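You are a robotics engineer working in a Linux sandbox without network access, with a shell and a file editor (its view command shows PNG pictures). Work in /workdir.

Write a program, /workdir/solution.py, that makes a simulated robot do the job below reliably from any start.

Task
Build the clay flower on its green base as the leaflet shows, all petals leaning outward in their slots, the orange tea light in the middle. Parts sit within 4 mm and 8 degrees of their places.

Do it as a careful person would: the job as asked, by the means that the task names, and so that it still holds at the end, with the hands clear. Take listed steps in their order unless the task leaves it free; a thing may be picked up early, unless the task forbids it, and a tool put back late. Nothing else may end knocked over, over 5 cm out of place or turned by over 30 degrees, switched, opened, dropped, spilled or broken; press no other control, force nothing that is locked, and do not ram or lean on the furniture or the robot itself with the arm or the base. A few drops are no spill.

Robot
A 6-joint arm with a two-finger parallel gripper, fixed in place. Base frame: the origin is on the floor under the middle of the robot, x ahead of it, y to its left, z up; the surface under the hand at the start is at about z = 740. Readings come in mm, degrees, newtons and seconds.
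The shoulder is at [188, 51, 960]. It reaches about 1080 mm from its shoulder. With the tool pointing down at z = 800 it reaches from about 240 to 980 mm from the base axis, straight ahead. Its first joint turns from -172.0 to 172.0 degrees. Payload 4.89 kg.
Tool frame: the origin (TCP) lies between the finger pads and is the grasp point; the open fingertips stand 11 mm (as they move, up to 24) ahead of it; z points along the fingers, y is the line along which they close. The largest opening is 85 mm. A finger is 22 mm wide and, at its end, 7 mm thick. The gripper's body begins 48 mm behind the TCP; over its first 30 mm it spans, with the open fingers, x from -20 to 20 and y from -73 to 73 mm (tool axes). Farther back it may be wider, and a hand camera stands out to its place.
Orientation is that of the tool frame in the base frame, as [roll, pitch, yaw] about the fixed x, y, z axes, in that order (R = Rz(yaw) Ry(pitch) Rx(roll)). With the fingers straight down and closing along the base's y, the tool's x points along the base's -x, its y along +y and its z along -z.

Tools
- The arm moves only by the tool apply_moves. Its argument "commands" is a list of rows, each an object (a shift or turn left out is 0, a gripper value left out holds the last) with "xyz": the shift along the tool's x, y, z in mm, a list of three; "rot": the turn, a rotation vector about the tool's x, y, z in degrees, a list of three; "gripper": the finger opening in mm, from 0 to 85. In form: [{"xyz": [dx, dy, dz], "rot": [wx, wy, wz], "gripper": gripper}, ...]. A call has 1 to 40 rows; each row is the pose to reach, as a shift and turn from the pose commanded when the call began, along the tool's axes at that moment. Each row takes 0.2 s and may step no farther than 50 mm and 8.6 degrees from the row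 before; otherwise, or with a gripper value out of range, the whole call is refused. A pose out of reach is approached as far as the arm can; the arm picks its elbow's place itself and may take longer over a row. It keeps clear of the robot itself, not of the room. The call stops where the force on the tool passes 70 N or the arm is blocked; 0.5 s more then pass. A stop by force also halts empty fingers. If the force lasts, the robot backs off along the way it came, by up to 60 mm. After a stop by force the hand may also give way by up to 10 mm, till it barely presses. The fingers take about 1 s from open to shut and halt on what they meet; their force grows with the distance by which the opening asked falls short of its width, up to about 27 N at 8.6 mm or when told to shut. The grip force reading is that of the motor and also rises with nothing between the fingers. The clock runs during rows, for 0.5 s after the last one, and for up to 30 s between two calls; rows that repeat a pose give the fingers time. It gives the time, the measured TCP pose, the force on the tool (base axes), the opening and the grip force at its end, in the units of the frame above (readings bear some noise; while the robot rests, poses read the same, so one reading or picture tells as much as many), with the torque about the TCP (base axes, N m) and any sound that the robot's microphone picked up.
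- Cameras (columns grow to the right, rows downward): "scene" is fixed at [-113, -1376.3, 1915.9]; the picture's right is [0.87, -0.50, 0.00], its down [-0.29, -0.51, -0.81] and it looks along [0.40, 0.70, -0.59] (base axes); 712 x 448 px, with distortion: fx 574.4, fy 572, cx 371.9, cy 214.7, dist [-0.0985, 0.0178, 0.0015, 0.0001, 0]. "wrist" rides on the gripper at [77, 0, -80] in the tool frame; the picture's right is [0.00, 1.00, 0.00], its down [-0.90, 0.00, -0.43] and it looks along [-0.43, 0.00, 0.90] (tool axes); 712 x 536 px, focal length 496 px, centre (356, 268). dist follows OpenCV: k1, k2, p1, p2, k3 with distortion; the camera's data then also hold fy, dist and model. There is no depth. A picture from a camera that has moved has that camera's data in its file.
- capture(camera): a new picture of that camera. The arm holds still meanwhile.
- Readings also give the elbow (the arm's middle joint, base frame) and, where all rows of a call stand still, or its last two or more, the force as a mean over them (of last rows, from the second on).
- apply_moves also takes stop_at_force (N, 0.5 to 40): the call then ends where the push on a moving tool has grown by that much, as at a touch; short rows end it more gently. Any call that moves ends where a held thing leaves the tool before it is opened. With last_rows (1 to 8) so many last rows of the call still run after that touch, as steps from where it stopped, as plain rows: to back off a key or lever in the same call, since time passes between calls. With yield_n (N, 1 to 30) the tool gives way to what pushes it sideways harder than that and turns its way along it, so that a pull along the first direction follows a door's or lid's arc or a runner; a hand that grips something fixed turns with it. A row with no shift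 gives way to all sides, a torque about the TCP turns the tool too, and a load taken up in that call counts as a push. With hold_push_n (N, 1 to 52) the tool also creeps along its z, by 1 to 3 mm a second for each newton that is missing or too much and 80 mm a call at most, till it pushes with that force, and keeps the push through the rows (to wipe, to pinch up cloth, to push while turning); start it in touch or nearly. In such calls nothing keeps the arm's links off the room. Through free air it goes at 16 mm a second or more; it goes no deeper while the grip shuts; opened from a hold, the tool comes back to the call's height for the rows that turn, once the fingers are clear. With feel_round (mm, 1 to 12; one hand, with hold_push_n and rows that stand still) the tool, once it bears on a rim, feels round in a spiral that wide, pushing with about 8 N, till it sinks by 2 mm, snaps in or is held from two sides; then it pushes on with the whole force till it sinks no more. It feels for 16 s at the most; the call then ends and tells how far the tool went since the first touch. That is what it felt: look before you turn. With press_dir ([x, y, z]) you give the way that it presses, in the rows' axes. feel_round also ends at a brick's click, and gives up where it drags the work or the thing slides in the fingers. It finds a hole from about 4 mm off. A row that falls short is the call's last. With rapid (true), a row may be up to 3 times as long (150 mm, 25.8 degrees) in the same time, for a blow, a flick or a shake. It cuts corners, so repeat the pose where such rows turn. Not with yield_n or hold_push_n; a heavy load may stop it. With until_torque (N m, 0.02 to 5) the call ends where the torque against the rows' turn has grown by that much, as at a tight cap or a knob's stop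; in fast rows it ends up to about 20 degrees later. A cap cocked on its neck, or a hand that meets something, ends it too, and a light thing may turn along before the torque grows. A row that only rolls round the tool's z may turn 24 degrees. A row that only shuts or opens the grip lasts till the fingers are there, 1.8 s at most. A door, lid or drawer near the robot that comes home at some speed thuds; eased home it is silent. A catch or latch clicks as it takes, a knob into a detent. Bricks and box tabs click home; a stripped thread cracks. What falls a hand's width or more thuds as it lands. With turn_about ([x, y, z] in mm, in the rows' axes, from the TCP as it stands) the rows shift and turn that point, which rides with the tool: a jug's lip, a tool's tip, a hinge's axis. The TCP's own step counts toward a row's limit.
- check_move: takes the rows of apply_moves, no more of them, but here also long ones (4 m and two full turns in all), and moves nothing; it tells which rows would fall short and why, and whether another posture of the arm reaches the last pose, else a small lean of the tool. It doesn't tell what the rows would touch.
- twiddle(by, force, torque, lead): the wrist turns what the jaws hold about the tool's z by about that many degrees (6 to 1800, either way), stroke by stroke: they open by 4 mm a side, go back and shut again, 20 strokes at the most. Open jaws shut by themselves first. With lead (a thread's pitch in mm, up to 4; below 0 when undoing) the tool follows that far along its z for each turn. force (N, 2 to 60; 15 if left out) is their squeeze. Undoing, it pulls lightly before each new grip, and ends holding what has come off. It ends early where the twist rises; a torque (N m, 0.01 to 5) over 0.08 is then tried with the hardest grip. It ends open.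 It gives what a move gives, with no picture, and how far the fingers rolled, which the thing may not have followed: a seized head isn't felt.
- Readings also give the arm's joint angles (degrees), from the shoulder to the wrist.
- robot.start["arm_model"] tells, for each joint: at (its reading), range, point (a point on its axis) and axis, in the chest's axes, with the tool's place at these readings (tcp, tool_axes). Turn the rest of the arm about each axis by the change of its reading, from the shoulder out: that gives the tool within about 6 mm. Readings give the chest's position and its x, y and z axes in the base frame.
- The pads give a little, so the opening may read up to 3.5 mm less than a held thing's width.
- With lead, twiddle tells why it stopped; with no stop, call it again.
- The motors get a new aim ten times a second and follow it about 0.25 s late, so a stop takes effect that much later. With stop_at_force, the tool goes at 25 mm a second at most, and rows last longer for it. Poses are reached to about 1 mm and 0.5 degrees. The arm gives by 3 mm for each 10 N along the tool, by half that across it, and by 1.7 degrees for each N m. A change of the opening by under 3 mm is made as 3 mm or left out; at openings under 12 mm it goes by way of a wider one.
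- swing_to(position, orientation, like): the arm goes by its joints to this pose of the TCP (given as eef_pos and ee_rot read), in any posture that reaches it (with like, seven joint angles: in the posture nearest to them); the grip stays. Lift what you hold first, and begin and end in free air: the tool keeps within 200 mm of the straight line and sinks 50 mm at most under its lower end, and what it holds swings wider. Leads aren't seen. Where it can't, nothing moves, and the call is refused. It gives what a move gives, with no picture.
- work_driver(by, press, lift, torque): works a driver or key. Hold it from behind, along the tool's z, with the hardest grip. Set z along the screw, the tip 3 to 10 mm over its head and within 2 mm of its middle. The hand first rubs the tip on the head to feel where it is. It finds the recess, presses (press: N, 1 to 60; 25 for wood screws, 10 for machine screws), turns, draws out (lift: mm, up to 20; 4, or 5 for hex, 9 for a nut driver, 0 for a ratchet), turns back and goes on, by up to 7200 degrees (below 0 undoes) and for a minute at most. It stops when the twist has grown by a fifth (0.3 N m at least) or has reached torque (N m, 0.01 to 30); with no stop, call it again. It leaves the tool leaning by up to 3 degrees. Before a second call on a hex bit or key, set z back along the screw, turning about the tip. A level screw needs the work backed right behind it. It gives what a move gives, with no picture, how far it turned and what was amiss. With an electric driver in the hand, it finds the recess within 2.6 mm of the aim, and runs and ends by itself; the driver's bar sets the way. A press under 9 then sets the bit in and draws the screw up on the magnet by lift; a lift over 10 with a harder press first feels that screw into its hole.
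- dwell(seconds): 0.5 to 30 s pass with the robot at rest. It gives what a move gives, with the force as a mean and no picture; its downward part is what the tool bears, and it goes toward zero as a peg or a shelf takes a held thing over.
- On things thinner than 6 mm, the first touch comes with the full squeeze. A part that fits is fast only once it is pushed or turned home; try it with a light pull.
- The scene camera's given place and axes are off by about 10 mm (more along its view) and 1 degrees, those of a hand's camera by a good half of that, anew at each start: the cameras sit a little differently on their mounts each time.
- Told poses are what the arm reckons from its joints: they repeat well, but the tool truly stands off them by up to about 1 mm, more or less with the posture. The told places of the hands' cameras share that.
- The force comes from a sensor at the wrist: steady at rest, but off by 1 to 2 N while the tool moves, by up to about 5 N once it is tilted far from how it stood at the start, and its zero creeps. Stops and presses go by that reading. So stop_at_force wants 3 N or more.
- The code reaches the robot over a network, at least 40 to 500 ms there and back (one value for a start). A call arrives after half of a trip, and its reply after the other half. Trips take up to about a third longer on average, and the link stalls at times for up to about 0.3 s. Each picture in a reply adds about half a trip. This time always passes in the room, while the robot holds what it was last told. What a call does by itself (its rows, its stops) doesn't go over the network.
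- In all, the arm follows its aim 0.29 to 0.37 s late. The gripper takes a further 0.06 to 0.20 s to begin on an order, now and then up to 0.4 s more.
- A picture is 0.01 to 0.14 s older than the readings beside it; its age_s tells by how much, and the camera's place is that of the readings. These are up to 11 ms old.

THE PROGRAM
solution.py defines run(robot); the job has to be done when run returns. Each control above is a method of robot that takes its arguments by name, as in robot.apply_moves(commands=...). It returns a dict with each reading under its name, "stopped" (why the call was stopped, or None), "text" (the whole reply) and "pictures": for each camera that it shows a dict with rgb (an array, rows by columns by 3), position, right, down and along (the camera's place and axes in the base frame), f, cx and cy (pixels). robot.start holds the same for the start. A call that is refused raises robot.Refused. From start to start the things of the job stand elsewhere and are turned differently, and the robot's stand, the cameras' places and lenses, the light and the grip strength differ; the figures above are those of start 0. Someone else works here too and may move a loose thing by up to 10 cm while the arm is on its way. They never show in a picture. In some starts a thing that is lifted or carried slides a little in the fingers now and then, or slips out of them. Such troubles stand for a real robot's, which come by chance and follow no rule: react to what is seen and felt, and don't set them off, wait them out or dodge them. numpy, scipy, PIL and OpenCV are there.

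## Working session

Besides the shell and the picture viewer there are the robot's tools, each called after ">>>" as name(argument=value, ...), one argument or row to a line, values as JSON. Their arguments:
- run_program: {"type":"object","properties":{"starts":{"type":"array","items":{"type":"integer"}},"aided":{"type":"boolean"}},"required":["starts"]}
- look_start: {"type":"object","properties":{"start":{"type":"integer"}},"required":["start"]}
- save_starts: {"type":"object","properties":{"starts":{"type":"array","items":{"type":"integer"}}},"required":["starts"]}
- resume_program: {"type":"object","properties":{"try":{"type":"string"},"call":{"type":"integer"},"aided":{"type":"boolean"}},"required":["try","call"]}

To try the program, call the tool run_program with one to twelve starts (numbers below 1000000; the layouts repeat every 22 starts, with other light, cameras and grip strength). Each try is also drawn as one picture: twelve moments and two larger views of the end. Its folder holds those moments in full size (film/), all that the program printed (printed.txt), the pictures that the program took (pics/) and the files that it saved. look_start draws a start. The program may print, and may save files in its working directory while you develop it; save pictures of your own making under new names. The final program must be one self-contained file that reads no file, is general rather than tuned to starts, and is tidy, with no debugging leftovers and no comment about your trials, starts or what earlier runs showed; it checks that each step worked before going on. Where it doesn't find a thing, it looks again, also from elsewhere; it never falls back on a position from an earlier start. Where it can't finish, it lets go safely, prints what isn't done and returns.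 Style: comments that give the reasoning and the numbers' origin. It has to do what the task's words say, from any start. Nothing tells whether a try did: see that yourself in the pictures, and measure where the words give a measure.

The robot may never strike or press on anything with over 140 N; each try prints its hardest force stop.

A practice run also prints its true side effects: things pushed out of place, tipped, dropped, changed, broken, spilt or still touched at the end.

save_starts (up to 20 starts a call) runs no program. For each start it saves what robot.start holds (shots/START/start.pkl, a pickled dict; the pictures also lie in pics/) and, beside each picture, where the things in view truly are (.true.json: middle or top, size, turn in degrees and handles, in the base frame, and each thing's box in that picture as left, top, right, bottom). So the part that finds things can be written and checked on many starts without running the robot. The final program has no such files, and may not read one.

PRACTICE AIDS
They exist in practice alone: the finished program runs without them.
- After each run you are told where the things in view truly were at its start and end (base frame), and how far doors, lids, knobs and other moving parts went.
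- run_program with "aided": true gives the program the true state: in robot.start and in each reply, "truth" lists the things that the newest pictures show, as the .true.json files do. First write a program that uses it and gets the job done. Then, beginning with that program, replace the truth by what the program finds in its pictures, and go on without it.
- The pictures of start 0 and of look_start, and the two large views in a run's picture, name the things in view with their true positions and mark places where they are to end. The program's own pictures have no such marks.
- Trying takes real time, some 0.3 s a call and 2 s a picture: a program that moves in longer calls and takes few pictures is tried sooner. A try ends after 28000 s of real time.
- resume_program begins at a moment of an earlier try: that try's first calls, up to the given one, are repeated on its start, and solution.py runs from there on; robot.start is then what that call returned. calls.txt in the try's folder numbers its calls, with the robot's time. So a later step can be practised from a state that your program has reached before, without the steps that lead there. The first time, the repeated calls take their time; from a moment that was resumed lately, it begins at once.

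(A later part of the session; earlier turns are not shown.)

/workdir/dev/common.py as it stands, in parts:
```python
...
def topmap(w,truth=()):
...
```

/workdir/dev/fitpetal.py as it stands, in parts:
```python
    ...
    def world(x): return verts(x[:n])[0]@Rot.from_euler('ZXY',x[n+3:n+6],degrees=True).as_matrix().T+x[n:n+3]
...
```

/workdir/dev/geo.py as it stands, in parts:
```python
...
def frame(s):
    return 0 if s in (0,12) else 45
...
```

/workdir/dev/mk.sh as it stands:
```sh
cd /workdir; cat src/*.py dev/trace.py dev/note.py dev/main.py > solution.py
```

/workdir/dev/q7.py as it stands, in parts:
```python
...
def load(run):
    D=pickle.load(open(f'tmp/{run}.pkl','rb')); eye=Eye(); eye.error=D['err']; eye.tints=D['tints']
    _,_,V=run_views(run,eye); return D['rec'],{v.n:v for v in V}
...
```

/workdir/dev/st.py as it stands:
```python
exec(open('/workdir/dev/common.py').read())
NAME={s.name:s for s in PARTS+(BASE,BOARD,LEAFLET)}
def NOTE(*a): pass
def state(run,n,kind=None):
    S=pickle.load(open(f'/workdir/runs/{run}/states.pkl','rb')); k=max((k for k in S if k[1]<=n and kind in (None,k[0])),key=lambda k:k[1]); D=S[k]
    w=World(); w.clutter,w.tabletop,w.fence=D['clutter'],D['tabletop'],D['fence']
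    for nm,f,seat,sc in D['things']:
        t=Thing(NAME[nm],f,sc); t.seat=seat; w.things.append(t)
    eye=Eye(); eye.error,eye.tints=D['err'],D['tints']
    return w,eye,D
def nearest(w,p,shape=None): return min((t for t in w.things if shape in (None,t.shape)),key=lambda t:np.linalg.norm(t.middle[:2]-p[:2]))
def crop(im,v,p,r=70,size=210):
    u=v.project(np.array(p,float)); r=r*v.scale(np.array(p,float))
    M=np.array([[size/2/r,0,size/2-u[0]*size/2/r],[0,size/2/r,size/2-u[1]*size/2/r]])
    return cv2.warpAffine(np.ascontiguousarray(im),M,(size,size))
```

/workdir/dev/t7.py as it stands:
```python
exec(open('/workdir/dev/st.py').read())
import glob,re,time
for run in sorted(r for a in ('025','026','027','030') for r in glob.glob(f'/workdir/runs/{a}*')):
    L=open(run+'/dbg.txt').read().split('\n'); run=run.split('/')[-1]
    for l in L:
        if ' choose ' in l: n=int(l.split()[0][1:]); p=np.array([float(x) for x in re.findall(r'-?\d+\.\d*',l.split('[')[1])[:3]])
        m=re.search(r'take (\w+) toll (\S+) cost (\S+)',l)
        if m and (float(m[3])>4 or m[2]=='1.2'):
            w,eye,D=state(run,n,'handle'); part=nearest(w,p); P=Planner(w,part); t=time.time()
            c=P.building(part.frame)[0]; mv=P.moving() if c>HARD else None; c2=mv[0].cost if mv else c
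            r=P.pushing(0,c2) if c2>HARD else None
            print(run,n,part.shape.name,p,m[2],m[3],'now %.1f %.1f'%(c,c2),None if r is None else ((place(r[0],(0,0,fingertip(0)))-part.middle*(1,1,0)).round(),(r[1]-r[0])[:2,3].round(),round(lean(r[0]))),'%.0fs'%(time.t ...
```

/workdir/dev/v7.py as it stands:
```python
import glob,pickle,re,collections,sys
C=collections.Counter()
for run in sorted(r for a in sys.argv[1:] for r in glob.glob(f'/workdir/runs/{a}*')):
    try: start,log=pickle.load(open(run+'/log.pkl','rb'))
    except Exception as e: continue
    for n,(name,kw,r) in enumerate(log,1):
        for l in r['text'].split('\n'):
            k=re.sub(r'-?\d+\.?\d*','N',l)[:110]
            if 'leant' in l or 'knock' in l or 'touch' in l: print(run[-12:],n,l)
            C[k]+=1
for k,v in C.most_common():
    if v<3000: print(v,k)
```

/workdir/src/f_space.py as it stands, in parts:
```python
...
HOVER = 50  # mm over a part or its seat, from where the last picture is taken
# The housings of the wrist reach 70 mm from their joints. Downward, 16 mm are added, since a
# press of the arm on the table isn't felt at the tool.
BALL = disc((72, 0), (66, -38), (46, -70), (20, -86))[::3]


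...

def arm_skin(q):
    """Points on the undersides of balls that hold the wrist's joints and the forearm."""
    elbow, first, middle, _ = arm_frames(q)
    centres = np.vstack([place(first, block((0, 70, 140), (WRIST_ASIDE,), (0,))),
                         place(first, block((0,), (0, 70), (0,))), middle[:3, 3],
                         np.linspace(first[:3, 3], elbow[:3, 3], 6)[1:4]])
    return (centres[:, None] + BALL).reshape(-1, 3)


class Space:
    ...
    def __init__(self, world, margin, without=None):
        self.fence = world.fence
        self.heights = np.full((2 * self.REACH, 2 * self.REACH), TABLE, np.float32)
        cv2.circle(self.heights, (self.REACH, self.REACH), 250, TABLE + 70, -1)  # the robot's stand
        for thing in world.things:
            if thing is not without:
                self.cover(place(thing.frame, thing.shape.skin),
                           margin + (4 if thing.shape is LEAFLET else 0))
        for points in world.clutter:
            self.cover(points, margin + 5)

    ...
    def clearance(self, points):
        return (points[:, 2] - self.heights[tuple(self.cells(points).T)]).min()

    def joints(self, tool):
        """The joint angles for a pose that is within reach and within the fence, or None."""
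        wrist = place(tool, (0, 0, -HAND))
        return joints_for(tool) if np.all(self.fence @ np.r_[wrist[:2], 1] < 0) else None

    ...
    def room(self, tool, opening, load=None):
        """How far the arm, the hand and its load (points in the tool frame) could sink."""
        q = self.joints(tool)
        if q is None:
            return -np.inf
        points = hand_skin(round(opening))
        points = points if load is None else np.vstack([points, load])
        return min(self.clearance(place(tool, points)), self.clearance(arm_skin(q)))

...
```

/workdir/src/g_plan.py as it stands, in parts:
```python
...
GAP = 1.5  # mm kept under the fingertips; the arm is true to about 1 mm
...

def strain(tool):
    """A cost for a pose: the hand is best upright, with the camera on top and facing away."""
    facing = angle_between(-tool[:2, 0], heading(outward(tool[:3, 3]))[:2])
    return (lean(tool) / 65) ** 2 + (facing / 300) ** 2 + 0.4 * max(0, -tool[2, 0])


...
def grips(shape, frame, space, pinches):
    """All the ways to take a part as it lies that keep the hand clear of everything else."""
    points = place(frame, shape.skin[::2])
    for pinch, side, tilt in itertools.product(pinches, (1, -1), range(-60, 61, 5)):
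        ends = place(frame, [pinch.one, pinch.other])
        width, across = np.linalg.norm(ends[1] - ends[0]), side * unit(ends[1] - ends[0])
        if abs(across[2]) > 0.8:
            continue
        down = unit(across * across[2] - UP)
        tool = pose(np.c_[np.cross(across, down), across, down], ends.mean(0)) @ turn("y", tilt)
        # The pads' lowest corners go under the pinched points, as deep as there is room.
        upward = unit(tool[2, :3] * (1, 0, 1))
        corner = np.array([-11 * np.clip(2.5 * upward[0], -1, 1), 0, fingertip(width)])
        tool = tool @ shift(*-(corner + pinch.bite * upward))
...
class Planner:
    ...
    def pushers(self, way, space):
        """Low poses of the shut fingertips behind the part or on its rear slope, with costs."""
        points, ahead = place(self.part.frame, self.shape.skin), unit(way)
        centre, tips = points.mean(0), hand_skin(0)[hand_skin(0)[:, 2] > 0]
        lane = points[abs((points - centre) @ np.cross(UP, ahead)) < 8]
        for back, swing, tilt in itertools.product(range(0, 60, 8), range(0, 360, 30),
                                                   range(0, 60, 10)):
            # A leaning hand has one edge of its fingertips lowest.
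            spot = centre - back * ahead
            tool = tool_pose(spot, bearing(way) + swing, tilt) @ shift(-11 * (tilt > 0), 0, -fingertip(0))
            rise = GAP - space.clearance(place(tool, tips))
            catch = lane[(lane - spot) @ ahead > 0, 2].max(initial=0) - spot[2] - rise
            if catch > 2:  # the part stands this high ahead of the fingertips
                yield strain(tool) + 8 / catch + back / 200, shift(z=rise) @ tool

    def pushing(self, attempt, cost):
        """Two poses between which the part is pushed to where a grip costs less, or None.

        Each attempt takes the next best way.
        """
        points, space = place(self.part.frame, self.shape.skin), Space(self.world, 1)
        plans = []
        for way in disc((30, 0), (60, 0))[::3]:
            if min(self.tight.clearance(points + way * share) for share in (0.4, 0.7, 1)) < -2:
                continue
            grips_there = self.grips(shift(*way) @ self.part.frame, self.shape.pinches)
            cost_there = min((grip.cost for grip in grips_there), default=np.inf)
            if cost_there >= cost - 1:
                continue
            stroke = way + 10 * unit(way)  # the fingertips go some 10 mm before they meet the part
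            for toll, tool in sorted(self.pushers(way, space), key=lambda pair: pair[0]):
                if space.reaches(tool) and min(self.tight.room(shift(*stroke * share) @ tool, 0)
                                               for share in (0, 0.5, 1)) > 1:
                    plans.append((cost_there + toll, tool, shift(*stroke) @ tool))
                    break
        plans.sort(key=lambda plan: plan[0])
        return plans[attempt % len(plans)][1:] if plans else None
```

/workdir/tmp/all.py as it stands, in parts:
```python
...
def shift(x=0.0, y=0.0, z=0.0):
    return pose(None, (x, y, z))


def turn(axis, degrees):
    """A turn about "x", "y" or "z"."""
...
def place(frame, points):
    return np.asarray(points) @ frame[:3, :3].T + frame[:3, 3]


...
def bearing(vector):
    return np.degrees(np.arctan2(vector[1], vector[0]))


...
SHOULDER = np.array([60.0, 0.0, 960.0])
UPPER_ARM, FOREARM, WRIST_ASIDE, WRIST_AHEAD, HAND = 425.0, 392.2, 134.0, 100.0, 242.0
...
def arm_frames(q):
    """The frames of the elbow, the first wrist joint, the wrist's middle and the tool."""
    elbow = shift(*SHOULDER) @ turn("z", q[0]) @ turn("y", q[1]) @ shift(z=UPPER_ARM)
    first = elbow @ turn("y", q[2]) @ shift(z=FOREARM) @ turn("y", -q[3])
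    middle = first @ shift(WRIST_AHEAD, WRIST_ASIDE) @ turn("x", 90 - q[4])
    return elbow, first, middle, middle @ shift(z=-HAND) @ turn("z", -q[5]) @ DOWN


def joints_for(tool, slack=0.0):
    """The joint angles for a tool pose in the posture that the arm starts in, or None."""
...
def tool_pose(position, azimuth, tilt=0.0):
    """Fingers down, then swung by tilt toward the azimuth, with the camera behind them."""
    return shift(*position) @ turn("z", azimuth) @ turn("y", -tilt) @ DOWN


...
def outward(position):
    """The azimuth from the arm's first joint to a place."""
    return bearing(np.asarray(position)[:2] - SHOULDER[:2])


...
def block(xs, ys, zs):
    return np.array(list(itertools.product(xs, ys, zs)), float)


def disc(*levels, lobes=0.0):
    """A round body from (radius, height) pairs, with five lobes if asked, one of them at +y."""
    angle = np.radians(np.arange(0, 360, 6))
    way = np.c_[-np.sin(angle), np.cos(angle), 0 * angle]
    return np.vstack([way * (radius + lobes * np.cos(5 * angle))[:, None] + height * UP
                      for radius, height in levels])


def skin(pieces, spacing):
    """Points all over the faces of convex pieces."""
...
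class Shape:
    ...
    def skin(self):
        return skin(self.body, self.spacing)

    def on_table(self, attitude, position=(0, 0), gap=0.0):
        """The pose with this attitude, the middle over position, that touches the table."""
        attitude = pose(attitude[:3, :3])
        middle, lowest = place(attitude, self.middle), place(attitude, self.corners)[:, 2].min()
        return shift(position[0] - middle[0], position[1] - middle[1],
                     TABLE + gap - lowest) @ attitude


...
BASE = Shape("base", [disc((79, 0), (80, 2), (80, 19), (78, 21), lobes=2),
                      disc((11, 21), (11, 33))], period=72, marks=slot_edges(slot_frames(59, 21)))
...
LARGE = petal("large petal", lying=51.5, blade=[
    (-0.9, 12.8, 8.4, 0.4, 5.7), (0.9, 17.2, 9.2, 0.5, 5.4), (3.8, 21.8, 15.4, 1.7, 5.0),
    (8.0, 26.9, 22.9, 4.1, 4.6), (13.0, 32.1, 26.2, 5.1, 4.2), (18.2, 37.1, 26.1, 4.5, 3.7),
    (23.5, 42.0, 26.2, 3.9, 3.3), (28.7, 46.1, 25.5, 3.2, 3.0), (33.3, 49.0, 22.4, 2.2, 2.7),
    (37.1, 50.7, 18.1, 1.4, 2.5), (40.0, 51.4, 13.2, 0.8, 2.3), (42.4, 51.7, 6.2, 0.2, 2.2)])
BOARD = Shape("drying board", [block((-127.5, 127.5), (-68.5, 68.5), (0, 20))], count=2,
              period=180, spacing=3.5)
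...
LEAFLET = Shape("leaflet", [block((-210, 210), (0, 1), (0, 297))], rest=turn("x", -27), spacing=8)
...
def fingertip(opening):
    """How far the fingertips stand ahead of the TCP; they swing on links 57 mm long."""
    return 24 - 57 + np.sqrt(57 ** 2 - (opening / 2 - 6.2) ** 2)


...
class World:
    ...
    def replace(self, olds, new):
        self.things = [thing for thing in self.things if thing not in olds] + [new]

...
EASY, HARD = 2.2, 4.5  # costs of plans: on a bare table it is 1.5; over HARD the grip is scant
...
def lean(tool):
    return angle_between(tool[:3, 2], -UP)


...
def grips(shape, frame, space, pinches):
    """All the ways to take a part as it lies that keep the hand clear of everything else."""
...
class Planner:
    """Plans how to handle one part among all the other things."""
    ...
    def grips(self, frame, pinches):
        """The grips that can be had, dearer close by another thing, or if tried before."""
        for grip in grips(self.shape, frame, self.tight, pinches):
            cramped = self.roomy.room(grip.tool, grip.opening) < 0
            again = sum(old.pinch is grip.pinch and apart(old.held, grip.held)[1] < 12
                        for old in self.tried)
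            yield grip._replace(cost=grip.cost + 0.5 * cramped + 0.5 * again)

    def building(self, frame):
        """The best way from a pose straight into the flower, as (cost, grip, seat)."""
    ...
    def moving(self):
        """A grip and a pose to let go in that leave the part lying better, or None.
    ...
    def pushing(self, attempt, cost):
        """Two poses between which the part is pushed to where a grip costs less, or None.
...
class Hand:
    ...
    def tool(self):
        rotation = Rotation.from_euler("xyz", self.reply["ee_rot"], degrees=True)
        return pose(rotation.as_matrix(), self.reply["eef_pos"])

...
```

```bash
cd /workdir; cp -r src src_033; python - <<'E'
import re
p='src/f_space.py'; s=open(p).read()
s=s.replace('''# The housings of the wrist reach 70 mm from their joints. Downward, 16 mm are added, since a
# press of the arm on the table isn't felt at the tool.
BALL = disc((72, 0), (66, -38), (46, -70), (20, -86))[::3]
''','''BOWL = disc((1, 0), (0.92, -0.4), (0.71, -0.71), (0.4, -0.92), (0.1, -1))[::3]  # half a unit ball
''')
s=s.replace('''def arm_skin(q):
    """Points on the undersides of balls that hold the wrist's joints and the forearm."""
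    elbow, first, middle, _ = arm_frames(q)
    centres = np.vstack([place(first, block((0, 70, 140), (WRIST_ASIDE,), (0,))),
                         place(first, block((0,), (0, 70), (0,))), middle[:3, 3],
                         np.linspace(first[:3, 3], elbow[:3, 3], 6)[1:4]])
    return (centres[:, None] + BALL).reshape(-1, 3)
''','''def arm_skin(q, spare):
    """Points under the wrist's housings (61 mm in radius) and the forearm (67 mm)."""
    elbow, first, middle, _ = arm_frames(q)
    wrist = np.vstack([place(first, block((0, 70, 140), (WRIST_ASIDE,), (0,))), middle[:3, 3]])
    forearm = np.vstack([place(first, block((0,), (0, 70), (0,))),
                         np.linspace(first[:3, 3], elbow[:3, 3], 6)[1:4]])
    return np.vstack([(centres[:, None] + (radius + spare) * BOWL).reshape(-1, 3)
                      for centres, radius in ((wrist, 61), (forearm, 67))])
''')
s=s.replace('''        self.fence = world.fence
''','''        self.fence = world.fence
        self.spare = 2.5 * margin  # more for the arm, since its touch isn't felt at the tool
''')
s=s.replace("self.clearance(arm_skin(q)))","self.clearance(arm_skin(q, self.spare)))")
open(p,'w').write(s)
E
grep -n "arm_skin\|BALL" src/*.py dev/*.py; cat > dev/t1b.py <<'E'
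exec(open('/workdir/dev/st.py').read())
run,n,p='026_start10',432,(796,768)
w,eye,D=state(run,n,'handle')
part=nearest(w,np.array(p),LARGE)
P=Planner(w,part)
print(P.building(part.frame)[0])
for g in sorted(P.grips(part.frame,part.shape.pinches),key=lambda g:g.cost)[:8]:
    q=joints_for(g.tool); print('%.1f'%g.cost,g.pinch.toll,round(lean(g.tool)),q.round(),'arm',P.tight.clearance(arm_skin(q,0)).round(1))
mv=P.moving(); print(mv and mv[0].cost)
t=time.time();print(P.pushing(0,mv[0].cost if mv else np.inf),time.time()-t)
E
python dev/t1b.py; python dev/t1.py
```

```text
src/f_space.py:23:def arm_skin(q, spare):
src/f_space.py:97:        return min(self.clearance(place(tool, points)), self.clearance(arm_skin(q, self.spare)))
inf
7.6 1.0 55 [ 35.  93.  14. 160.  71. 156.] arm 5.5
7.570530886704007
None 3.0704140663146973
[ 0. 30.] inf 209 16 -5.251343117045963
[-9. 29.] inf 221 13 -5.251160011577213
[-18.  24.] inf 268 10 -15.188316453216771
[-24.  18.] inf 258 4 -17.15461182159811
[-24. -18.] inf 296 0 None
[-18. -24.] 9.3 364 0 None
[ -9. -29.] 6.7 399 0 None
[ -0. -30.] 2.6 418 0 None
[  9. -29.] 2.7 411 2 -16.323817806434022
[ 18. -24.] 2.8 390 8 -14.240932064246522
[ 24. -18.] inf 297 10 -14.146510677527772
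[29. -9.] inf 149 9 -13.632872937471234
[30. -0.] inf 125 10 -15.31483860098922
[29.  9.] inf 141 18 -2.195974592326934
[24. 18.] inf 226 31 -0.5462847612147925
[18. 24.] inf 266 30 -5.250854835795963
[ 9. 29.] inf 230 28 -5.250366554545963
[ 0. 60.] inf 209 16 -inf
[-19.  57.] inf 221 13 -28.013087825965272
[-19. -57.] 9.1 399 0 None
[ -0. -60.] 2.4 418 0 None
[ 19. -57.] 2.5 411 2 -16.323817806434022
[ 35. -49.] 2.7 390 8 -14.240932064246522
[ 49. -35.] inf 297 10 -14.146510677527772
[ 57. -19.] inf 149 9 -13.634459851533734
[60. -0.] inf 125 10 -inf
[57. 19.] inf 141 18 -inf
[49. 35.] inf 226 31 -inf
[35. 49.] inf 266 30 -inf
[19. 57.] inf 230 28 -inf
```

```bash
cd /workdir; python - <<'E'
p='src/g_plan.py'; s=open(p).read()
old=s[s.index("        for back, swing, tilt in itertools.product(range(0, 60, 8)"):s.index("    def pushing(self")]
new='''        for back, swing, tilt in itertools.product(range(0, 60, 6), range(0, 360, 15),
                                                   range(0, 66, 5)):
            spot = centre - back * ahead
            # A leaning hand has one edge of its fingertips lowest.
            tool = (tool_pose(spot, outward(spot) + swing, tilt)
                    @ shift(-11 * (tilt > 0), 0, -fingertip(0)))
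            rise = GAP - space.clearance(place(tool, tips))
            catch = lane[(lane - spot) @ ahead > 0, 2].max(initial=0) - spot[2] - rise
            if catch > 2:  # the part stands this high ahead of the fingertips
                yield strain(tool) + 8 / catch + back / 200, shift(z=rise) @ tool

'''
s=s.replace(old,new); open(p,'w').write(s)
E
python dev/t1b.py; python dev/t1.py; cat > dev/t1c.py <<'E'
exec(open('/workdir/dev/st.py').read())
w,eye,D=state('026_start10',432,'handle')
for t in w.things:
    if t.shape in (BOARD,LARGE,BASE,LEAFLET): print(t.shape.name,t.middle.round(),round(bearing(t.frame[:3,0])),round(t.score,2))
cv2.imwrite('tmp/a.png',topmap(w))
E
python dev/t1c.py
```

```text
inf
7.6 1.0 55 [ 35.  93.  14. 160.  71. 156.] arm 5.5
7.570530886704007
None 6.456421613693237
[ 0. 30.] inf 1142 139 -3.701874292507682
[-9. 29.] inf 1183 103 -4.842979235822099
[-18.  24.] inf 1401 77 -11.890490638924462
[-24.  18.] inf 1422 40 -25.341062168119265
[-24. -18.] inf 1789 0 None
[-18. -24.] 9.3 2234 0 None
[ -9. -29.] 6.7 2460 3 -26.114394641469175
[ -0. -30.] 2.6 2351 10 -16.152614193152772
[  9. -29.] 2.7 2447 35 -3.9358747436345993
[ 18. -24.] 2.8 2394 94 -2.6668928100408493
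[ 24. -18.] inf 1954 153 -2.4569929076970993
[29. -9.] inf 1007 89 -2.7058748456248622
[30. -0.] inf 802 87 -2.785491594947189
[29.  9.] inf 924 138 0.7937119422755359
[24. 18.] inf 1323 219 -0.9548950824034819
[18. 24.] inf 1452 225 -5.250488624858463
[ 9. 29.] inf 1262 191 -5.250610695170963
[ 0. 60.] inf 1142 139 -39.328750110219175
[-19.  57.] inf 1183 103 -28.013026790809022
[-19. -57.] 9.1 2460 3 -26.114394641469175
[ -0. -60.] 2.4 2351 10 -16.152614193152772
[ 19. -57.] 2.5 2447 35 -3.9358747436345993
[ 35. -49.] 2.7 2394 94 -2.6668928100408493
[ 49. -35.] inf 1954 153 -3.0428083373845993
[ 57. -19.] inf 1007 89 -17.39278338941267
[60. -0.] inf 802 87 -39.2415747391924
[57. 19.] inf 924 138 -37.7809518049977
[49. 35.] inf 1323 219 -29.376740663686064
[35. 49.] inf 1452 225 -39.329299426625425
[19. 57.] inf 1262 191 -39.329055286000425
base [452. 478. 757.] 48 1.0
leaflet [892. 394. 873.] -91 1.0
drying board [664. 152. 750.] 90 0.89
drying board [669. 704. 750.] 89 0.68
large petal [796. 768. 743.] 2 0.77
large petal [ 566. -283.  785.] 105 0.39
large petal [485. 551. 772.] -24 1.0
large petal [531. 470. 772.] -96 1.0
large petal [393. 532. 772.] 48 1.0
large petal [468. 400. 772.] -168 1.0
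```

View /workdir/tmp/a.png

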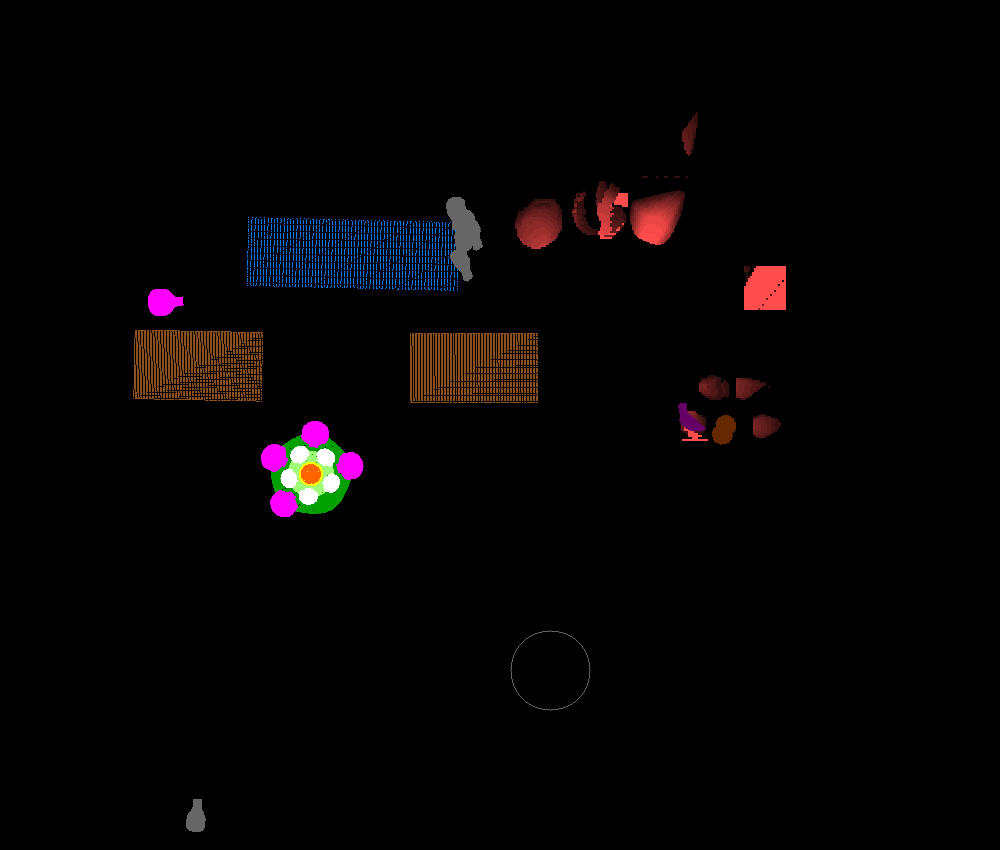

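```bash
cd /workdir; python - <<'E'
p='src/g_plan.py'; s=open(p).read()
s=s.replace('''    points = place(frame, shape.skin[::2])
    for pinch, side, tilt in itertools.product(pinches, (1, -1), range(-60, 61, 5)):
''','''    points = place(frame, shape.skin[::2])
    for pinch, side, tilt in itertools.product(pinches, (1, -1),
                                               range(-60, 61, lean_step(frame[:3, 3]))):
''')
s=s.replace('''def strain(tool):''','''def lean_step(position):
    """How finely leans are tried; far out, few of them both reach and keep the wrist up."""
    return 1 if np.linalg.norm((position - SHOULDER)[:2]) > 1000 else 5


def strain(tool):''')
s=s.replace('''range(0, 60, 6), range(0, 360, 15),
                                                   range(0, 66, 5)):''','''range(0, 60, 8), range(0, 360, 20),
                                                   range(0, 61, 2 * lean_step(centre))):''')
open(p,'w').write(s)
E
python dev/t1b.py; python dev/t1.py | grep -v inf; python - <<'E'
import json,glob
for f in glob.glob('/workdir/shots/10/pics/*scene*.true.json'):
    d=json.load(open(f)); d=d if isinstance(d,list) else d.get('things',d)
    for t in d:
        if 'large clay' in t['name']: print(t['centre'],t['yaw'])
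E
```

```text
inf
5.0 1.0 52 [ 36.  93.  11. 153.  73. 155.] arm 23.9
5.3 1.0 53 [ 36.  93.  12. 155.  73. 155.] arm 19.8
6.8 1.0 53 [ 35.  93.  13. 157.  72. 156.] arm 13.7
7.1 1.0 54 [ 35.  93.  13. 158.  72. 156.] arm 9.5
7.6 1.0 55 [ 35.  93.  14. 160.  71. 156.] arm 5.5
4.985337008959192
None 14.55378270149231
[-24. -18.] 3.4 2462 0 None
[-18. -24.] 6.2 3035 0 None
[ -9. -29.] 4.6 3143 0 None
[ -0. -30.] 2.6 3266 10 -15.436793880652772
[  9. -29.] 2.6 3301 29 -7.215203194046353
[ 18. -24.] 2.8 3153 93 -0.7614897405057945
[-19. -57.] 9.1 3143 0 None
[ -0. -60.] 2.4 3266 10 -15.436793880652772
[ 19. -57.] 2.5 3301 29 -7.215203194046353
[ 35. -49.] 2.7 3153 93 -0.7614897405057945
[641.0, 836.0, 753.0] 128.0
[718.0, 368.0, 743.0] -162.0
[599.0, 579.0, 753.0] -16.0
[491.0, 759.0, 743.0] -172.0
[795.0, 767.0, 743.0] 3.0
```

```bash
cd /workdir; cat > dev/t1d.py <<'E'
exec(open('/workdir/dev/st.py').read())
w,eye,D=state('026_start10',432,'handle')
part=nearest(w,np.array((796,768)),LARGE); rng=np.random.default_rng(1)
for k in range(16):
    p=(rng.uniform(780,815),rng.uniform(740,790)); yaw=rng.uniform(0,360)
    part.frame=LARGE.on_table(turn('z',yaw)@LARGE.rest,p)
    P=Planner(w,part); t=time.time()
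    c=P.building(part.frame)[0]; mv=P.moving() if c>HARD else None; c2=mv[0].cost if mv else c
    r=P.pushing(0,c2) if c2>HARD else None
    print(np.round(p),round(np.linalg.norm(p-SHOULDER[:2])),round(yaw),'%.1f %.1f'%(c,c2),None if r is None else (r[1]-r[0])[:2,3].round(),'%.0fs'%(time.time()-t))
E
python dev/t1d.py; python - <<'E'
import json,glob,numpy as np
R=[]
for s in range(22):
  for f in glob.glob(f'/workdir/shots/{s}/pics/*scene*.true.json'):
    d=json.load(open(f)); d=d if isinstance(d,list) else d.get('things',d)
    for t in d:
        if ('clay' in t['name'] or 'tea' in t['name']): R.append((round(float(np.hypot(t['centre'][0]-60,t['centre'][1]))),s,t['name']))
print(sorted(R)[-12:])
E
```

```text
[798. 788.] 1079 52 inf inf None 14s
[813. 756.] 1067 152 1.3 1.3 None 0s
[809. 760.] 1067 198 inf inf None 18s
[781. 778.] 1060 194 inf 7.8 None 10s
[792. 779.] 1069 109 inf 9.4 [ 32. -24.] 15s
[796. 747.] 1048 145 1.7 1.7 None 0s
[787. 753.] 1047 270 inf 2.6 None 1s
[790. 764.] 1057 353 inf 2.6 None 1s
[814. 776.] 1082 195 inf inf None 15s
[790. 748.] 1045 349 inf 2.7 None 1s
[798. 746.] 1049 224 inf 9.5 None 12s
[807. 771.] 1073 330 inf 3.0 None 1s
[781. 766.] 1053 165 inf 3.4 None 1s
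[782. 772.] 1057 307 inf inf None 10s
[801. 753.] 1056 302 inf 3.6 None 0s
[798. 766.] 1063 271 inf 4.7 None 13s
[(984, 11, 'small clay petal'), (985, 11, 'small clay petal'), (987, 14, 'small clay petal'), (996, 6, 'large clay petal'), (1003, 1, 'large clay petal'), (1009, 12, 'clay candle seat'), (1012, 21, 'large clay petal'), (1018, 10, 'large clay petal'), (1019, 9, 'large clay petal'), (1023, 19, 'large clay petal'), (1028, 8, 'large clay petal'), (1062, 10, 'large clay petal')]
```

```bash
cd /workdir; sh dev/mk.sh; tail -30 solution.py; timeout 500 python dev/t7.py
```

```text
        rec = self.hand.robot
        dbg('#%d t%.0f' % (getattr(rec, 'n', None) or len(rec.log), self.hand.reply['t']), name, say(self, r, *a, **k)); return r
    setattr(cls, name, g)
def _tilt(f): return '%.0f' % angle_between(f[:3, 2], UP)
_wrap(Builder, 'choose', lambda s, r, *a, **k: (r.shape.name, r.middle.round().tolist(), 'tilt', _tilt(r.frame), 'score %.2f' % r.score))
_wrap(Builder, 'take', lambda s, r, part, g, *a: '%s toll %.1f cost %.2f lean %.0f cam %.1f width %.1f/%.1f open %.0f' % (r, g.pinch.toll, g.cost, lean(g.tool), g.tool[2, 0], g.width, s.hand.opening, g.opening))
_wrap(Builder, 'build_in', lambda s, r, *a: 'HOLDING' if s.hand.load else len(s.world.flower))
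_wrap(Builder, 'set_down', lambda s, r, rel, **k: ('HOLDING' if s.hand.load else s.world.things[-1].middle.round().tolist(), k))
_wrap(Scout, 'search', lambda s, r, shape, near, *a: (shape.name, near))
_wrap(Scout, 'inspect', lambda s, r: '')
_wrap(Scout, 'survey', lambda s, r: ([len([t for t in s.world.every(k) if t.score > SURE]) for k in (BASE,) + PARTS + (BOARD, LEAFLET)], 'calib', to_step(s.hand.eye.error).round(1).tolist(),
      'unsure', [(t.shape.name, t.middle[:2].round().tolist(), round(float(t.score), 2)) for t in s.world.things if t.score <= SURE]))
_wrap(Builder, 'push', lambda s, r, *a: '')
STATES = {}
def _state(b):
    w = b.world
    return dict(things=[(t.shape.name, t.frame.copy(), None if t.seat is None else t.seat.copy(), t.score) for t in w.things], clutter=list(w.clutter), tabletop=w.tabletop, fence=w.fence,
                tool=b.hand.tool, joints=b.hand.joints, err=b.hand.eye.error, tints=b.hand.eye.tints, cells=b.scout.cells, asked=b.hand.asked)
def _snap(cls, name):
    f = getattr(cls, name)
    def g(self, *a, **k):
        rec = self.hand.robot; STATES[(name, getattr(rec, 'n', None) or len(rec.log))] = _state(self); return f(self, *a, **k)
    setattr(cls, name, g)
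_snap(Builder, 'choose'); _snap(Builder, 'handle')
_run = run
def run(robot):
    rec = Recorder(robot)
    try: _run(rec)
    except Exception: print(traceback.format_exc()[-600:]); dbg(traceback.format_exc())
    rec.save(); pickle.dump(STATES, open('states.pkl', 'wb'))
025_start9 474 large petal [439. 838. 743.] 1.2 7.22 now inf 9.0 (array([-21.,  46., 743.]), array([ 24., -32.]), 10) 10s
026_start10 432 large petal [796. 768. 743.] 1.0 7.57 now inf 5.0 None 15s
026_start19 297 small petal [ 699. -413.  744.] 1.0 4.10 now inf 4.1 None 4s
026_start19 447 large petal [1071. -151.  743.] 1.2 7.59 now inf 9.4 (array([-33., -19., 748.]), array([38., 12.]), 28) 17s
027_start49 673 large petal [239. 619. 754.] 0.0 7.21 now inf 7.2 None 1s
027_start51 292 small petal [604. 419. 744.] 1.2 6.68 now inf 8.5 (array([-26.,  35., 742.]), array([ 41., -57.]), 0) 14s
027_start51 465 small petal [673. 573. 751.] 1.0 7.11 now inf 7.1 (array([-53.,  12., 743.]), array([70.,  0.]), 10) 9s
027_start53 303 small petal [797. 649. 744.] 1.0 11.76 now inf 11.8 (array([ -8.,  35., 758.]), array([ 12., -38.]), 40) 8s
027_start53 463 large petal [ 16. 938. 755.] 1.2 3.57 now inf 2.2 None 2s
027_start53 601 large petal [438. 838. 744.] 1.2 6.00 now inf 7.8 (array([-20.,  46., 743.]), array([ 41., -57.]), 10) 9s
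030_start73 269 small petal [603. 421. 744.] 1.2 6.68 now inf 8.5 (array([-26.,  35., 742.]), array([ 41., -57.]), 0) 15s
030_start73 388 small petal [673. 574. 751.] 1.0 7.91 now inf 7.9 (array([-54.,  12., 743.]), array([70.,  0.]), 10) 9s
030_start73 558 large petal [422. 782. 755.] 1.0 4.31 now 5.5 4.3 None 1s
030_start75 452 large petal [438. 838. 743.] 1.2 7.39 now inf 9.2 (array([-20.,  46., 743.]), array([ 41., -57.]), 10) 8s
030_start86 241 small petal [ 906. -117.  744.] 1.2 6.80 now inf 8.6 (array([ 24.,  21., 749.]), array([-57., -41.]), 30) 15s
```

>>> run_program(
  starts=[76,97,95,108,107,93],
  aided=true,
)

```text
start 76: the program ran to its end; ended at 1231 s after 547 calls; force stops 0; side effects: none; picture: runs/033_start76/film.png
truly, at the start (base frame, mm): clay flower base middle [452.0, 476.0, 756.0], turned -168.0 degrees; clay petal ring middle [484.0, 659.0, 755.0], turned -118.0 degrees; clay candle seat middle [635.0, -4.0, 751.0], turned 62.0 degrees; orange tea light middle [881.0, 126.0, 747.0], turned 48.0 degrees; large clay petal middle [641.0, 836.0, 753.0], turned 128.0 degrees; large clay petal middle [718.0, 368.0, 743.0], turned -162.0 degrees; large clay petal middle [599.0, 579.0, 753.0], turned -16.0 degrees; large clay petal middle [491.0, 759.0, 743.0], turned -172.0 degrees; large clay petal middle [795.0, 767.0, 743.0], turned 3.0 degrees; small clay petal middle [619.0, 386.0, 744.0], turned 97.0 degrees; small clay petal middle [584.0, 452.0, 744.0], turned -1.0 degrees; small clay petal middle [763.0, 252.0, 744.0], turned 40.0 degrees; small clay petal middle [797.0, -15.0, 744.0], turned -37.0 degrees; small clay petal middle [513.0, 177.0, 744.0], turned -48.0 degrees
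truly, at the end (base frame, mm): clay flower base middle [452.0, 476.0, 756.0], turned -168.0 degrees; clay petal ring middle [451.0, 478.0, 776.0], turned -96.0 degrees; clay candle seat middle [451.0, 478.0, 793.0], turned 44.0 degrees; orange tea light middle [451.0, 478.0, 805.0], turned 24.0 degrees; large clay petal middle [392.0, 532.0, 772.0], turned 48.0 degrees; large clay petal middle [532.0, 469.0, 772.0], turned -96.0 degrees; large clay petal middle [468.0, 399.0, 772.0], turned -168.0 degrees; large clay petal middle [485.0, 551.0, 772.0], turned -24.0 degrees; large clay petal middle [382.0, 438.0, 772.0], turned 120.0 degrees; small clay petal middle [442.0, 522.0, 791.0], turned 12.0 degrees; small clay petal middle [491.0, 500.0, 791.0], turned -60.0 degrees; small clay petal middle [433.0, 437.0, 791.0], turned 156.0 degrees; small clay petal middle [485.0, 448.0, 791.0], turned -132.0 degrees; small clay petal middle [407.0, 483.0, 791.0], turned 84.0 degrees; large petal drying board middle [669.0, 703.0, 750.0], turned -91.0 degrees; flower leaflet middle [917.0, 393.0, 873.0], turned -91.0 degrees

start 97: the program ran to its end; ended at 1139 s after 548 calls; force stops 0; side effects: none; picture: runs/033_start97/film.png
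truly, at the start (base frame, mm): clay flower base middle [389.0, 649.0, 756.0], turned -58.0 degrees; clay petal ring middle [155.0, 693.0, 755.0], turned -50.0 degrees; clay candle seat middle [713.0, 328.0, 751.0], turned 105.0 degrees; orange tea light middle [553.0, 374.0, 747.0], turned -132.0 degrees; large clay petal middle [320.0, 985.0, 743.0], turned 148.0 degrees; large clay petal middle [101.0, 898.0, 743.0], turned -29.0 degrees; large clay petal middle [34.0, 735.0, 743.0], turned 73.0 degrees; large clay petal middle [438.0, 838.0, 743.0], turned 19.0 degrees; large clay petal middle [261.0, 519.0, 743.0], turned -137.0 degrees; small clay petal middle [547.0, 665.0, 744.0], turned 115.0 degrees; small clay petal middle [513.0, 487.0, 744.0], turned -108.0 degrees; small clay petal middle [668.0, 640.0, 744.0], turned -123.0 degrees; small clay petal middle [533.0, 731.0, 744.0], turned -150.0 degrees; small clay petal middle [796.0, 650.0, 744.0], turned 21.0 degrees
truly, at the end (base frame, mm): clay flower base middle [389.0, 649.0, 756.0], turned -58.0 degrees; clay petal ring middle [388.0, 648.0, 776.0], turned -58.0 degrees; clay candle seat middle [388.0, 648.0, 793.0], turned 152.0 degrees; orange tea light middle [388.0, 648.0, 805.0], turned -78.0 degrees; large clay petal middle [369.0, 726.0, 772.0], turned 14.0 degrees; large clay petal middle [308.0, 653.0, 772.0], turned 86.0 degrees; large clay petal middle [450.0, 597.0, 772.0], turned -130.0 degrees; large clay petal middle [359.0, 573.0, 772.0], turned 158.0 degrees; large clay petal middle [456.0, 691.0, 772.0], turned -58.0 degrees; small clay petal middle [399.0, 605.0, 791.0], turned -166.0 degrees; small clay petal middle [354.0, 678.0, 791.0], turned 50.0 degrees; small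 clay petal middle [433.0, 645.0, 791.0], turned -94.0 degrees; small clay petal middle [405.0, 690.0, 791.0], turned -22.0 degrees; small clay petal middle [350.0, 624.0, 791.0], turned 122.0 degrees; small petal drying board middle [644.0, 506.0, 750.0], turned -45.0 degrees; large petal drying board middle [262.0, 888.0, 750.0], turned -45.0 degrees

start 95: the program ran to its end; ended at 1405 s after 671 calls; force stops 0; side effects: none; picture: runs/033_start95/film.png
truly, at the start (base frame, mm): clay flower base middle [477.0, 545.0, 756.0], turned -57.0 degrees; clay petal ring middle [343.0, 436.0, 755.0], turned 23.0 degrees; clay candle seat middle [594.0, 262.0, 751.0], turned 69.0 degrees; orange tea light middle [281.0, 548.0, 747.0], turned 140.0 degrees; large clay petal middle [391.0, 920.0, 743.0], turned 106.0 degrees; large clay petal middle [559.0, 650.0, 743.0], turned 99.0 degrees; large clay petal middle [266.0, 747.0, 754.0], turned -13.0 degrees; large clay petal middle [423.0, 782.0, 754.0], turned 129.0 degrees; large clay petal middle [118.0, 652.0, 743.0], turned 175.0 degrees; small clay petal middle [673.0, 574.0, 751.0], turned -127.0 degrees; small clay petal middle [659.0, 359.0, 744.0], turned 34.0 degrees; small clay petal middle [604.0, 420.0, 744.0], turned -147.0 degrees; small clay petal middle [942.0, 436.0, 744.0], turned -84.0 degrees; small clay petal middle [894.0, 312.0, 744.0], turned -110.0 degrees
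truly, at the end (base frame, mm): clay flower base middle [477.0, 545.0, 756.0], turned -57.0 degrees; clay petal ring middle [476.0, 544.0, 776.0], turned 15.0 degrees; clay candle seat middle [476.0, 544.0, 793.0], turned 79.0 degrees; orange tea light middle [476.0, 543.0, 805.0], turned 123.0 degrees; large clay petal middle [456.0, 622.0, 772.0], turned 15.0 degrees; large clay petal middle [544.0, 588.0, 772.0], turned -57.0 degrees; large clay petal middle [396.0, 549.0, 772.0], turned 87.0 degrees; large clay petal middle [448.0, 469.0, 772.0], turned 159.0 degrees; large clay petal middle [539.0, 494.0, 772.0], turned -129.0 degrees; small clay petal middle [439.0, 520.0, 791.0], turned 123.0 degrees; small clay petal middle [442.0, 573.0, 791.0], turned 51.0 degrees; small clay petal middle [521.0, 542.0, 791.0], turned -93.0 degrees; small clay petal middle [488.0, 501.0, 791.0], turned -165.0 degrees; small clay petal middle [493.0, 586.0, 791.0], turned -21.0 degrees; small petal drying board middle [715.0, 434.0, 750.0], turned -45.0 degrees; large petal drying board middle [343.0, 767.0, 750.0], turned -39.0 degrees

start 108: the program ran to its end; ended at 913 s after 474 calls; force stops 0; side effects: none; picture: runs/033_start108/film.png
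truly, at the start (base frame, mm): clay flower base middle [665.0, 149.0, 756.0], turned -92.0 degrees; clay petal ring middle [431.0, 273.0, 755.0], turned 91.0 degrees; clay candle seat middle [801.0, -86.0, 751.0], turned -178.0 degrees; orange tea light middle [546.0, -33.0, 747.0], turned 53.0 degrees; large clay petal middle [569.0, 350.0, 743.0], turned -54.0 degrees; large clay petal middle [849.0, 560.0, 743.0], turned -71.0 degrees; large clay petal middle [508.0, 68.0, 743.0], turned -99.0 degrees; large clay petal middle [795.0, 640.0, 743.0], turned 78.0 degrees; large clay petal middle [473.0, 502.0, 743.0], turned 46.0 degrees; small clay petal middle [437.0, -26.0, 744.0], turned 31.0 degrees; small clay petal middle [626.0, -212.0, 754.0], turned -53.0 degrees; small clay petal middle [816.0, 4.0, 744.0], turned -2.0 degrees; small clay petal middle [906.0, -118.0, 744.0], turned 59.0 degrees; small clay petal middle [802.0, 197.0, 744.0], turned -179.0 degrees
truly, at the end (base frame, mm): clay flower base middle [665.0, 149.0, 756.0], turned -92.0 degrees; clay petal ring middle [663.0, 149.0, 776.0], turned 52.0 degrees; clay candle seat middle [662.0, 149.0, 793.0], turned -166.0 degrees; orange tea light middle [663.0, 149.0, 805.0], turned 75.0 degrees; large clay petal middle [690.0, 224.0, 772.0], turned -20.0 degrees; large clay petal middle [596.0, 104.0, 772.0], turned 124.0 degrees; large clay petal middle [744.0, 146.0, 772.0], turned -92.0 degrees; large clay petal middle [685.0, 71.0, 772.0], turned -164.0 degrees; large clay petal middle [600.0, 198.0, 772.0], turned 52.0 degrees; small clay petal middle [651.0, 193.0, 791.0], turned 16.0 degrees; small clay petal middle [699.0, 122.0, 791.0], turned -128.0 degrees; small clay petal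 middle [647.0, 107.0, 791.0], turned 160.0 degrees; small clay petal middle [618.0, 151.0, 791.0], turned 88.0 degrees; small clay petal middle [700.0, 175.0, 791.0], turned -56.0 degrees; small petal drying board middle [691.0, -114.0, 750.0], turned -81.0 degrees; flower leaflet middle [966.0, 142.0, 873.0], turned -86.0 degrees

start 107: the program ran to its end; ended at 1054 s after 498 calls; force stops 0; side effects: none; picture: runs/033_start107/film.png
truly, at the start (base frame, mm): clay flower base middle [580.0, -148.0, 756.0], turned -101.0 degrees; clay petal ring middle [775.0, -74.0, 755.0], turned 146.0 degrees; clay candle seat middle [412.0, -331.0, 751.0], turned -24.0 degrees; orange tea light middle [661.0, -656.0, 747.0], turned -84.0 degrees; large clay petal middle [1072.0, -150.0, 743.0], turned 113.0 degrees; large clay petal middle [928.0, 52.0, 743.0], turned 172.0 degrees; large clay petal middle [790.0, -234.0, 743.0], turned 129.0 degrees; large clay petal middle [682.0, -293.0, 743.0], turned 87.0 degrees; large clay petal middle [852.0, 35.0, 743.0], turned 4.0 degrees; small clay petal middle [348.0, -459.0, 744.0], turned -28.0 degrees; small clay petal middle [700.0, -412.0, 744.0], turned -114.0 degrees; small clay petal middle [434.0, -556.0, 749.0], turned 2.0 degrees; small clay petal middle [708.0, -558.0, 744.0], turned -17.0 degrees; small clay petal middle [478.0, -484.0, 753.0], turned -98.0 degrees; letter block middle [188.0, -732.0, 756.0], turned -144.0 degrees; letter block middle [216.0, -810.0, 756.0], turned 41.0 degrees
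truly, at the end (base frame, mm): clay flower base middle [580.0, -148.0, 756.0], turned -101.0 degrees; clay petal ring middle [579.0, -148.0, 776.0], turned 116.0 degrees; clay candle seat middle [578.0, -148.0, 793.0], turned -4.0 degrees; orange tea light middle [579.0, -147.0, 805.0], turned -72.0 degrees; large clay petal middle [523.0, -89.0, 772.0], turned 43.0 degrees; large clay petal middle [589.0, -227.0, 772.0], turned -173.0 degrees; large clay petal middle [618.0, -77.0, 772.0], turned -29.0 degrees; large clay petal middle [506.0, -182.0, 772.0], turned 115.0 degrees; large clay petal middle [658.0, -162.0, 772.0], turned -101.0 degrees; small clay petal middle [610.0, -180.0, 791.0], turned -136.0 degrees; small clay petal middle [534.0, -140.0, 791.0], turned 80.0 degrees; small clay petal middle [557.0, -187.0, 791.0], turned 152.0 degrees; small clay petal middle [573.0, -103.0, 791.0], turned 8.0 degrees; small clay petal middle [619.0, -128.0, 791.0], turned -64.0 degrees; large petal drying board middle [959.0, -121.0, 750.0], turned -135.0 degrees; flower leaflet middle [947.0, -468.0, 873.0], turned -130.0 degrees

start 93: the program ran to its end; ended at 1105 s after 507 calls; force stops 0; side effects: none; picture: runs/033_start93/film.png
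truly, at the start (base frame, mm): clay flower base middle [355.0, 626.0, 756.0], turned -46.0 degrees; clay petal ring middle [134.0, 591.0, 755.0], turned 88.0 degrees; clay candle seat middle [518.0, 604.0, 751.0], turned -26.0 degrees; orange tea light middle [470.0, 762.0, 747.0], turned 48.0 degrees; large clay petal middle [119.0, 973.0, 753.0], turned -88.0 degrees; large clay petal middle [21.0, 891.0, 743.0], turned 25.0 degrees; large clay petal middle [270.0, 521.0, 743.0], turned -80.0 degrees; large clay petal middle [292.0, 912.0, 753.0], turned 171.0 degrees; large clay petal middle [407.0, 822.0, 743.0], turned 38.0 degrees; small clay petal middle [494.0, 309.0, 744.0], turned 81.0 degrees; small clay petal middle [386.0, 345.0, 744.0], turned -113.0 degrees; small clay petal middle [564.0, 690.0, 744.0], turned -39.0 degrees; small clay petal middle [727.0, 510.0, 744.0], turned 141.0 degrees; small clay petal middle [431.0, 472.0, 744.0], turned -76.0 degrees; large petal drying board middle [214.0, 886.0, 750.0], turned -45.0 degrees
truly, at the end (base frame, mm): clay flower base middle [355.0, 626.0, 756.0], turned -46.0 degrees; clay petal ring middle [354.0, 625.0, 776.0], turned 98.0 degrees; clay candle seat middle [354.0, 624.0, 793.0], turned -92.0 degrees; orange tea light middle [354.0, 625.0, 805.0], turned 46.0 degrees; large clay petal middle [341.0, 546.0, 772.0], turned 170.0 degrees; large clay petal middle [274.0, 613.0, 772.0], turned 98.0 degrees; large clay petal middle [412.0, 681.0, 772.0], turned -46.0 degrees; large clay petal middle [318.0, 697.0, 772.0], turned 26.0 degrees; large clay petal middle [425.0, 587.0, 772.0], turned -118.0 degrees; small clay petal middle [398.0, 631.0, 791.0], turned -82.0 degrees; small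 clay petal middle [374.0, 585.0, 791.0], turned -154.0 degrees; small clay petal middle [314.0, 646.0, 791.0], turned 62.0 degrees; small clay petal middle [322.0, 593.0, 791.0], turned 134.0 degrees; small clay petal middle [361.0, 669.0, 791.0], turned -10.0 degrees; small petal drying board middle [609.0, 471.0, 750.0], turned -45.0 degrees; large petal drying board middle [214.0, 886.0, 750.0], turned -45.0 degrees
```

```bash
cd /workdir; python dev/rep.py 033; python dev/v7.py 033 | tail -20; grep -h ALERT runs/033*/dbg.txt
```

```text
== 033_start107 #52 t99 survey ([1, 1, 1, 1, 5, 5, 2, 1], 'calib', [3.4, -6.8, -5.1, -0.2, 
  #263 small petal    ALERT push [ 56.63 -41.14   0.  ] [ 56.33 -41.41   1.04] 0.0
  #371 large petal    #378 F [-0.4, 1.0, 0.5] stopped in row 5: the held thing left the tool; the commanded pose is now the measured one | heard: thud
  #371 large petal    dropped [ 770.4 -249.2  940.5]
  #383 t797 search ('large petal', array([ 770.4, -249.2,  740. ]))
  #443 large petal    ALERT push [38.04 12.36  0.  ] [37.33 12.06  1.23] 25.999999999999996
  moves 3 blind 0 printed: 
  moved []
== 033_start108 #60 t110 survey ([1, 1, 1, 1, 5, 5, 2, 1], 'calib', [3.3, 1.8, -9.8, -0.5, 
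  #175 small petal held fit: d [-1.02  1.61  1.72] rot [-6.05 -0.99 -2.79] edge 0.48>0.85 score 0.85 w 35.7
  #275 small petal    ALERT push [-56.63 -41.14   0.  ] [-56.3  -41.7   -0.25] 29.999999999999993
  moves 2 blind 1 printed: 
  moved []
== 033_start76 #58 t117 survey ([1, 1, 1, 1, 5, 5, 2, 1], 'calib', [4.1, 3.1, -3.1, 0.4, -

  moves 7 blind 0 printed: 
  moved []
== 033_start93 #53 t100 survey ([1, 1, 1, 1, 5, 5, 2, 1], 'calib', [-5.2, -2.4, 7.7, 0.3, 
  #247 t522 search ('small petal', array([727.33, 509.31, 744.07]))
  moves 5 blind 0 printed: 
  moved []
== 033_start95 #47 t66 survey ([1, 1, 1, 1, 4, 5, 2, 1], 'calib', [2.3, -2.4, -7.6, -0.9, 
  #240 small petal    #248 F [0.0, 0.2, 0.6] stopped in row 4: the held thing left the tool; the commanded pose is now the measured one | 
  #240 small petal    dropped [507.1 369.5 919.3]
  #254 t493 search ('small petal', array([507.1, 369.5, 740. ]))
  #330 small petal    ALERT push [ 41.14 -56.63   0.  ] [ 41.61 -56.37   0.74] 0.0
  #407 t812 search ('small petal', array([644.91, 362.83, 744.06]))
  #446 t906 choose ('small petal', [673.0, 573.0, 751.0], 'tilt', '78', 'score 0.66')
  #446 small petal    ALERT push [70.  0.  0.] [69.62  0.2   0.69] 10.000000000000012
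  #637 large petal    ALERT push [-21.63  66.57   0.  ] [-21.6   66.04  -0.17] 0.0
  moves 7 blind 0 printed: 
  moved [(271, 'small clay petal', [472.0, 400.0, 744.0], (40, 270))]
== 033_start97 #46 t64 survey ([1, 1, 1, 1, 5, 5, 2, 1], 'calib', [0.6, -6.5, -5.8, -0.8, 
  #110 t208 take False toll 0.0 cost 0.31 lean 0 cam 0.0 width 38.0/58.4 open 58
  #123 tea light held fit: d [-0.54  0.31 -0.22] rot [-0.34  1.21  8.11] edge 0.64>0.39 score 0.94 w 38.3
  #246 small petal    #252 F [-0.8, -1.0, -0.3] stopped in row 6: the held thing left the tool; the commanded pose is now the measured one | 
  #246 small petal    dropped [683.2 628.5 819.1]
  #259 t517 search ('small petal', array([683.2, 628.5, 740. ]))
  #484 large petal    ALERT push [ 41.14 -56.63   0.  ] [ 41.04 -55.96   0.29] 10.000000000000012
  moves 5 blind 0 printed: 
  moved [(107, 'orange tea light', [627.0, 319.0, 747.0], (92, 0))]
2505 t: N
2505 eef_pos: [N, N, N]
2505 ee_rot: [N, N, N]
2505 force: [N, N, N]
2505 ft_torque: [N, N, N]
2505 gripper_width: N
2505 grip_force: N
2505 joint angles: [N, N, N, N, N, N, N]
2505 elbow: [N, N, N]
2505 joints allow a turn about the tool's z of: [N, N]
2505 chest position: [N, N, N]
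2505 chest axes: [[N, N, N], [N, N, N], [N, N, N]]
740 taken
219 mean force: [N, N, N]
87 stopped in row N: the force on the tool changed by as much as was asked; the commanded pose now lies on the ro
3 stopped in row N: the held thing left the tool; the commanded pose is now the measured one
1 heard: thud
   ALERT push [ 56.63 -41.14   0.  ] [ 56.33 -41.41   1.04] 0.0
   ALERT push [38.04 12.36  0.  ] [37.33 12.06  1.23] 25.999999999999996
   ALERT push [-56.63 -41.14   0.  ] [-56.3  -41.7   -0.25] 29.999999999999993
   ALERT push [ 41.14 -56.63   0.  ] [ 41.61 -56.37   0.74] 0.0
   ALERT push [70.  0.  0.] [69.62  0.2   0.69] 10.000000000000012
   ALERT push [-21.63  66.57   0.  ] [-21.6   66.04  -0.17] 0.0
   ALERT push [ 41.14 -56.63   0.  ] [ 41.04 -55.96   0.29] 10.000000000000012
```

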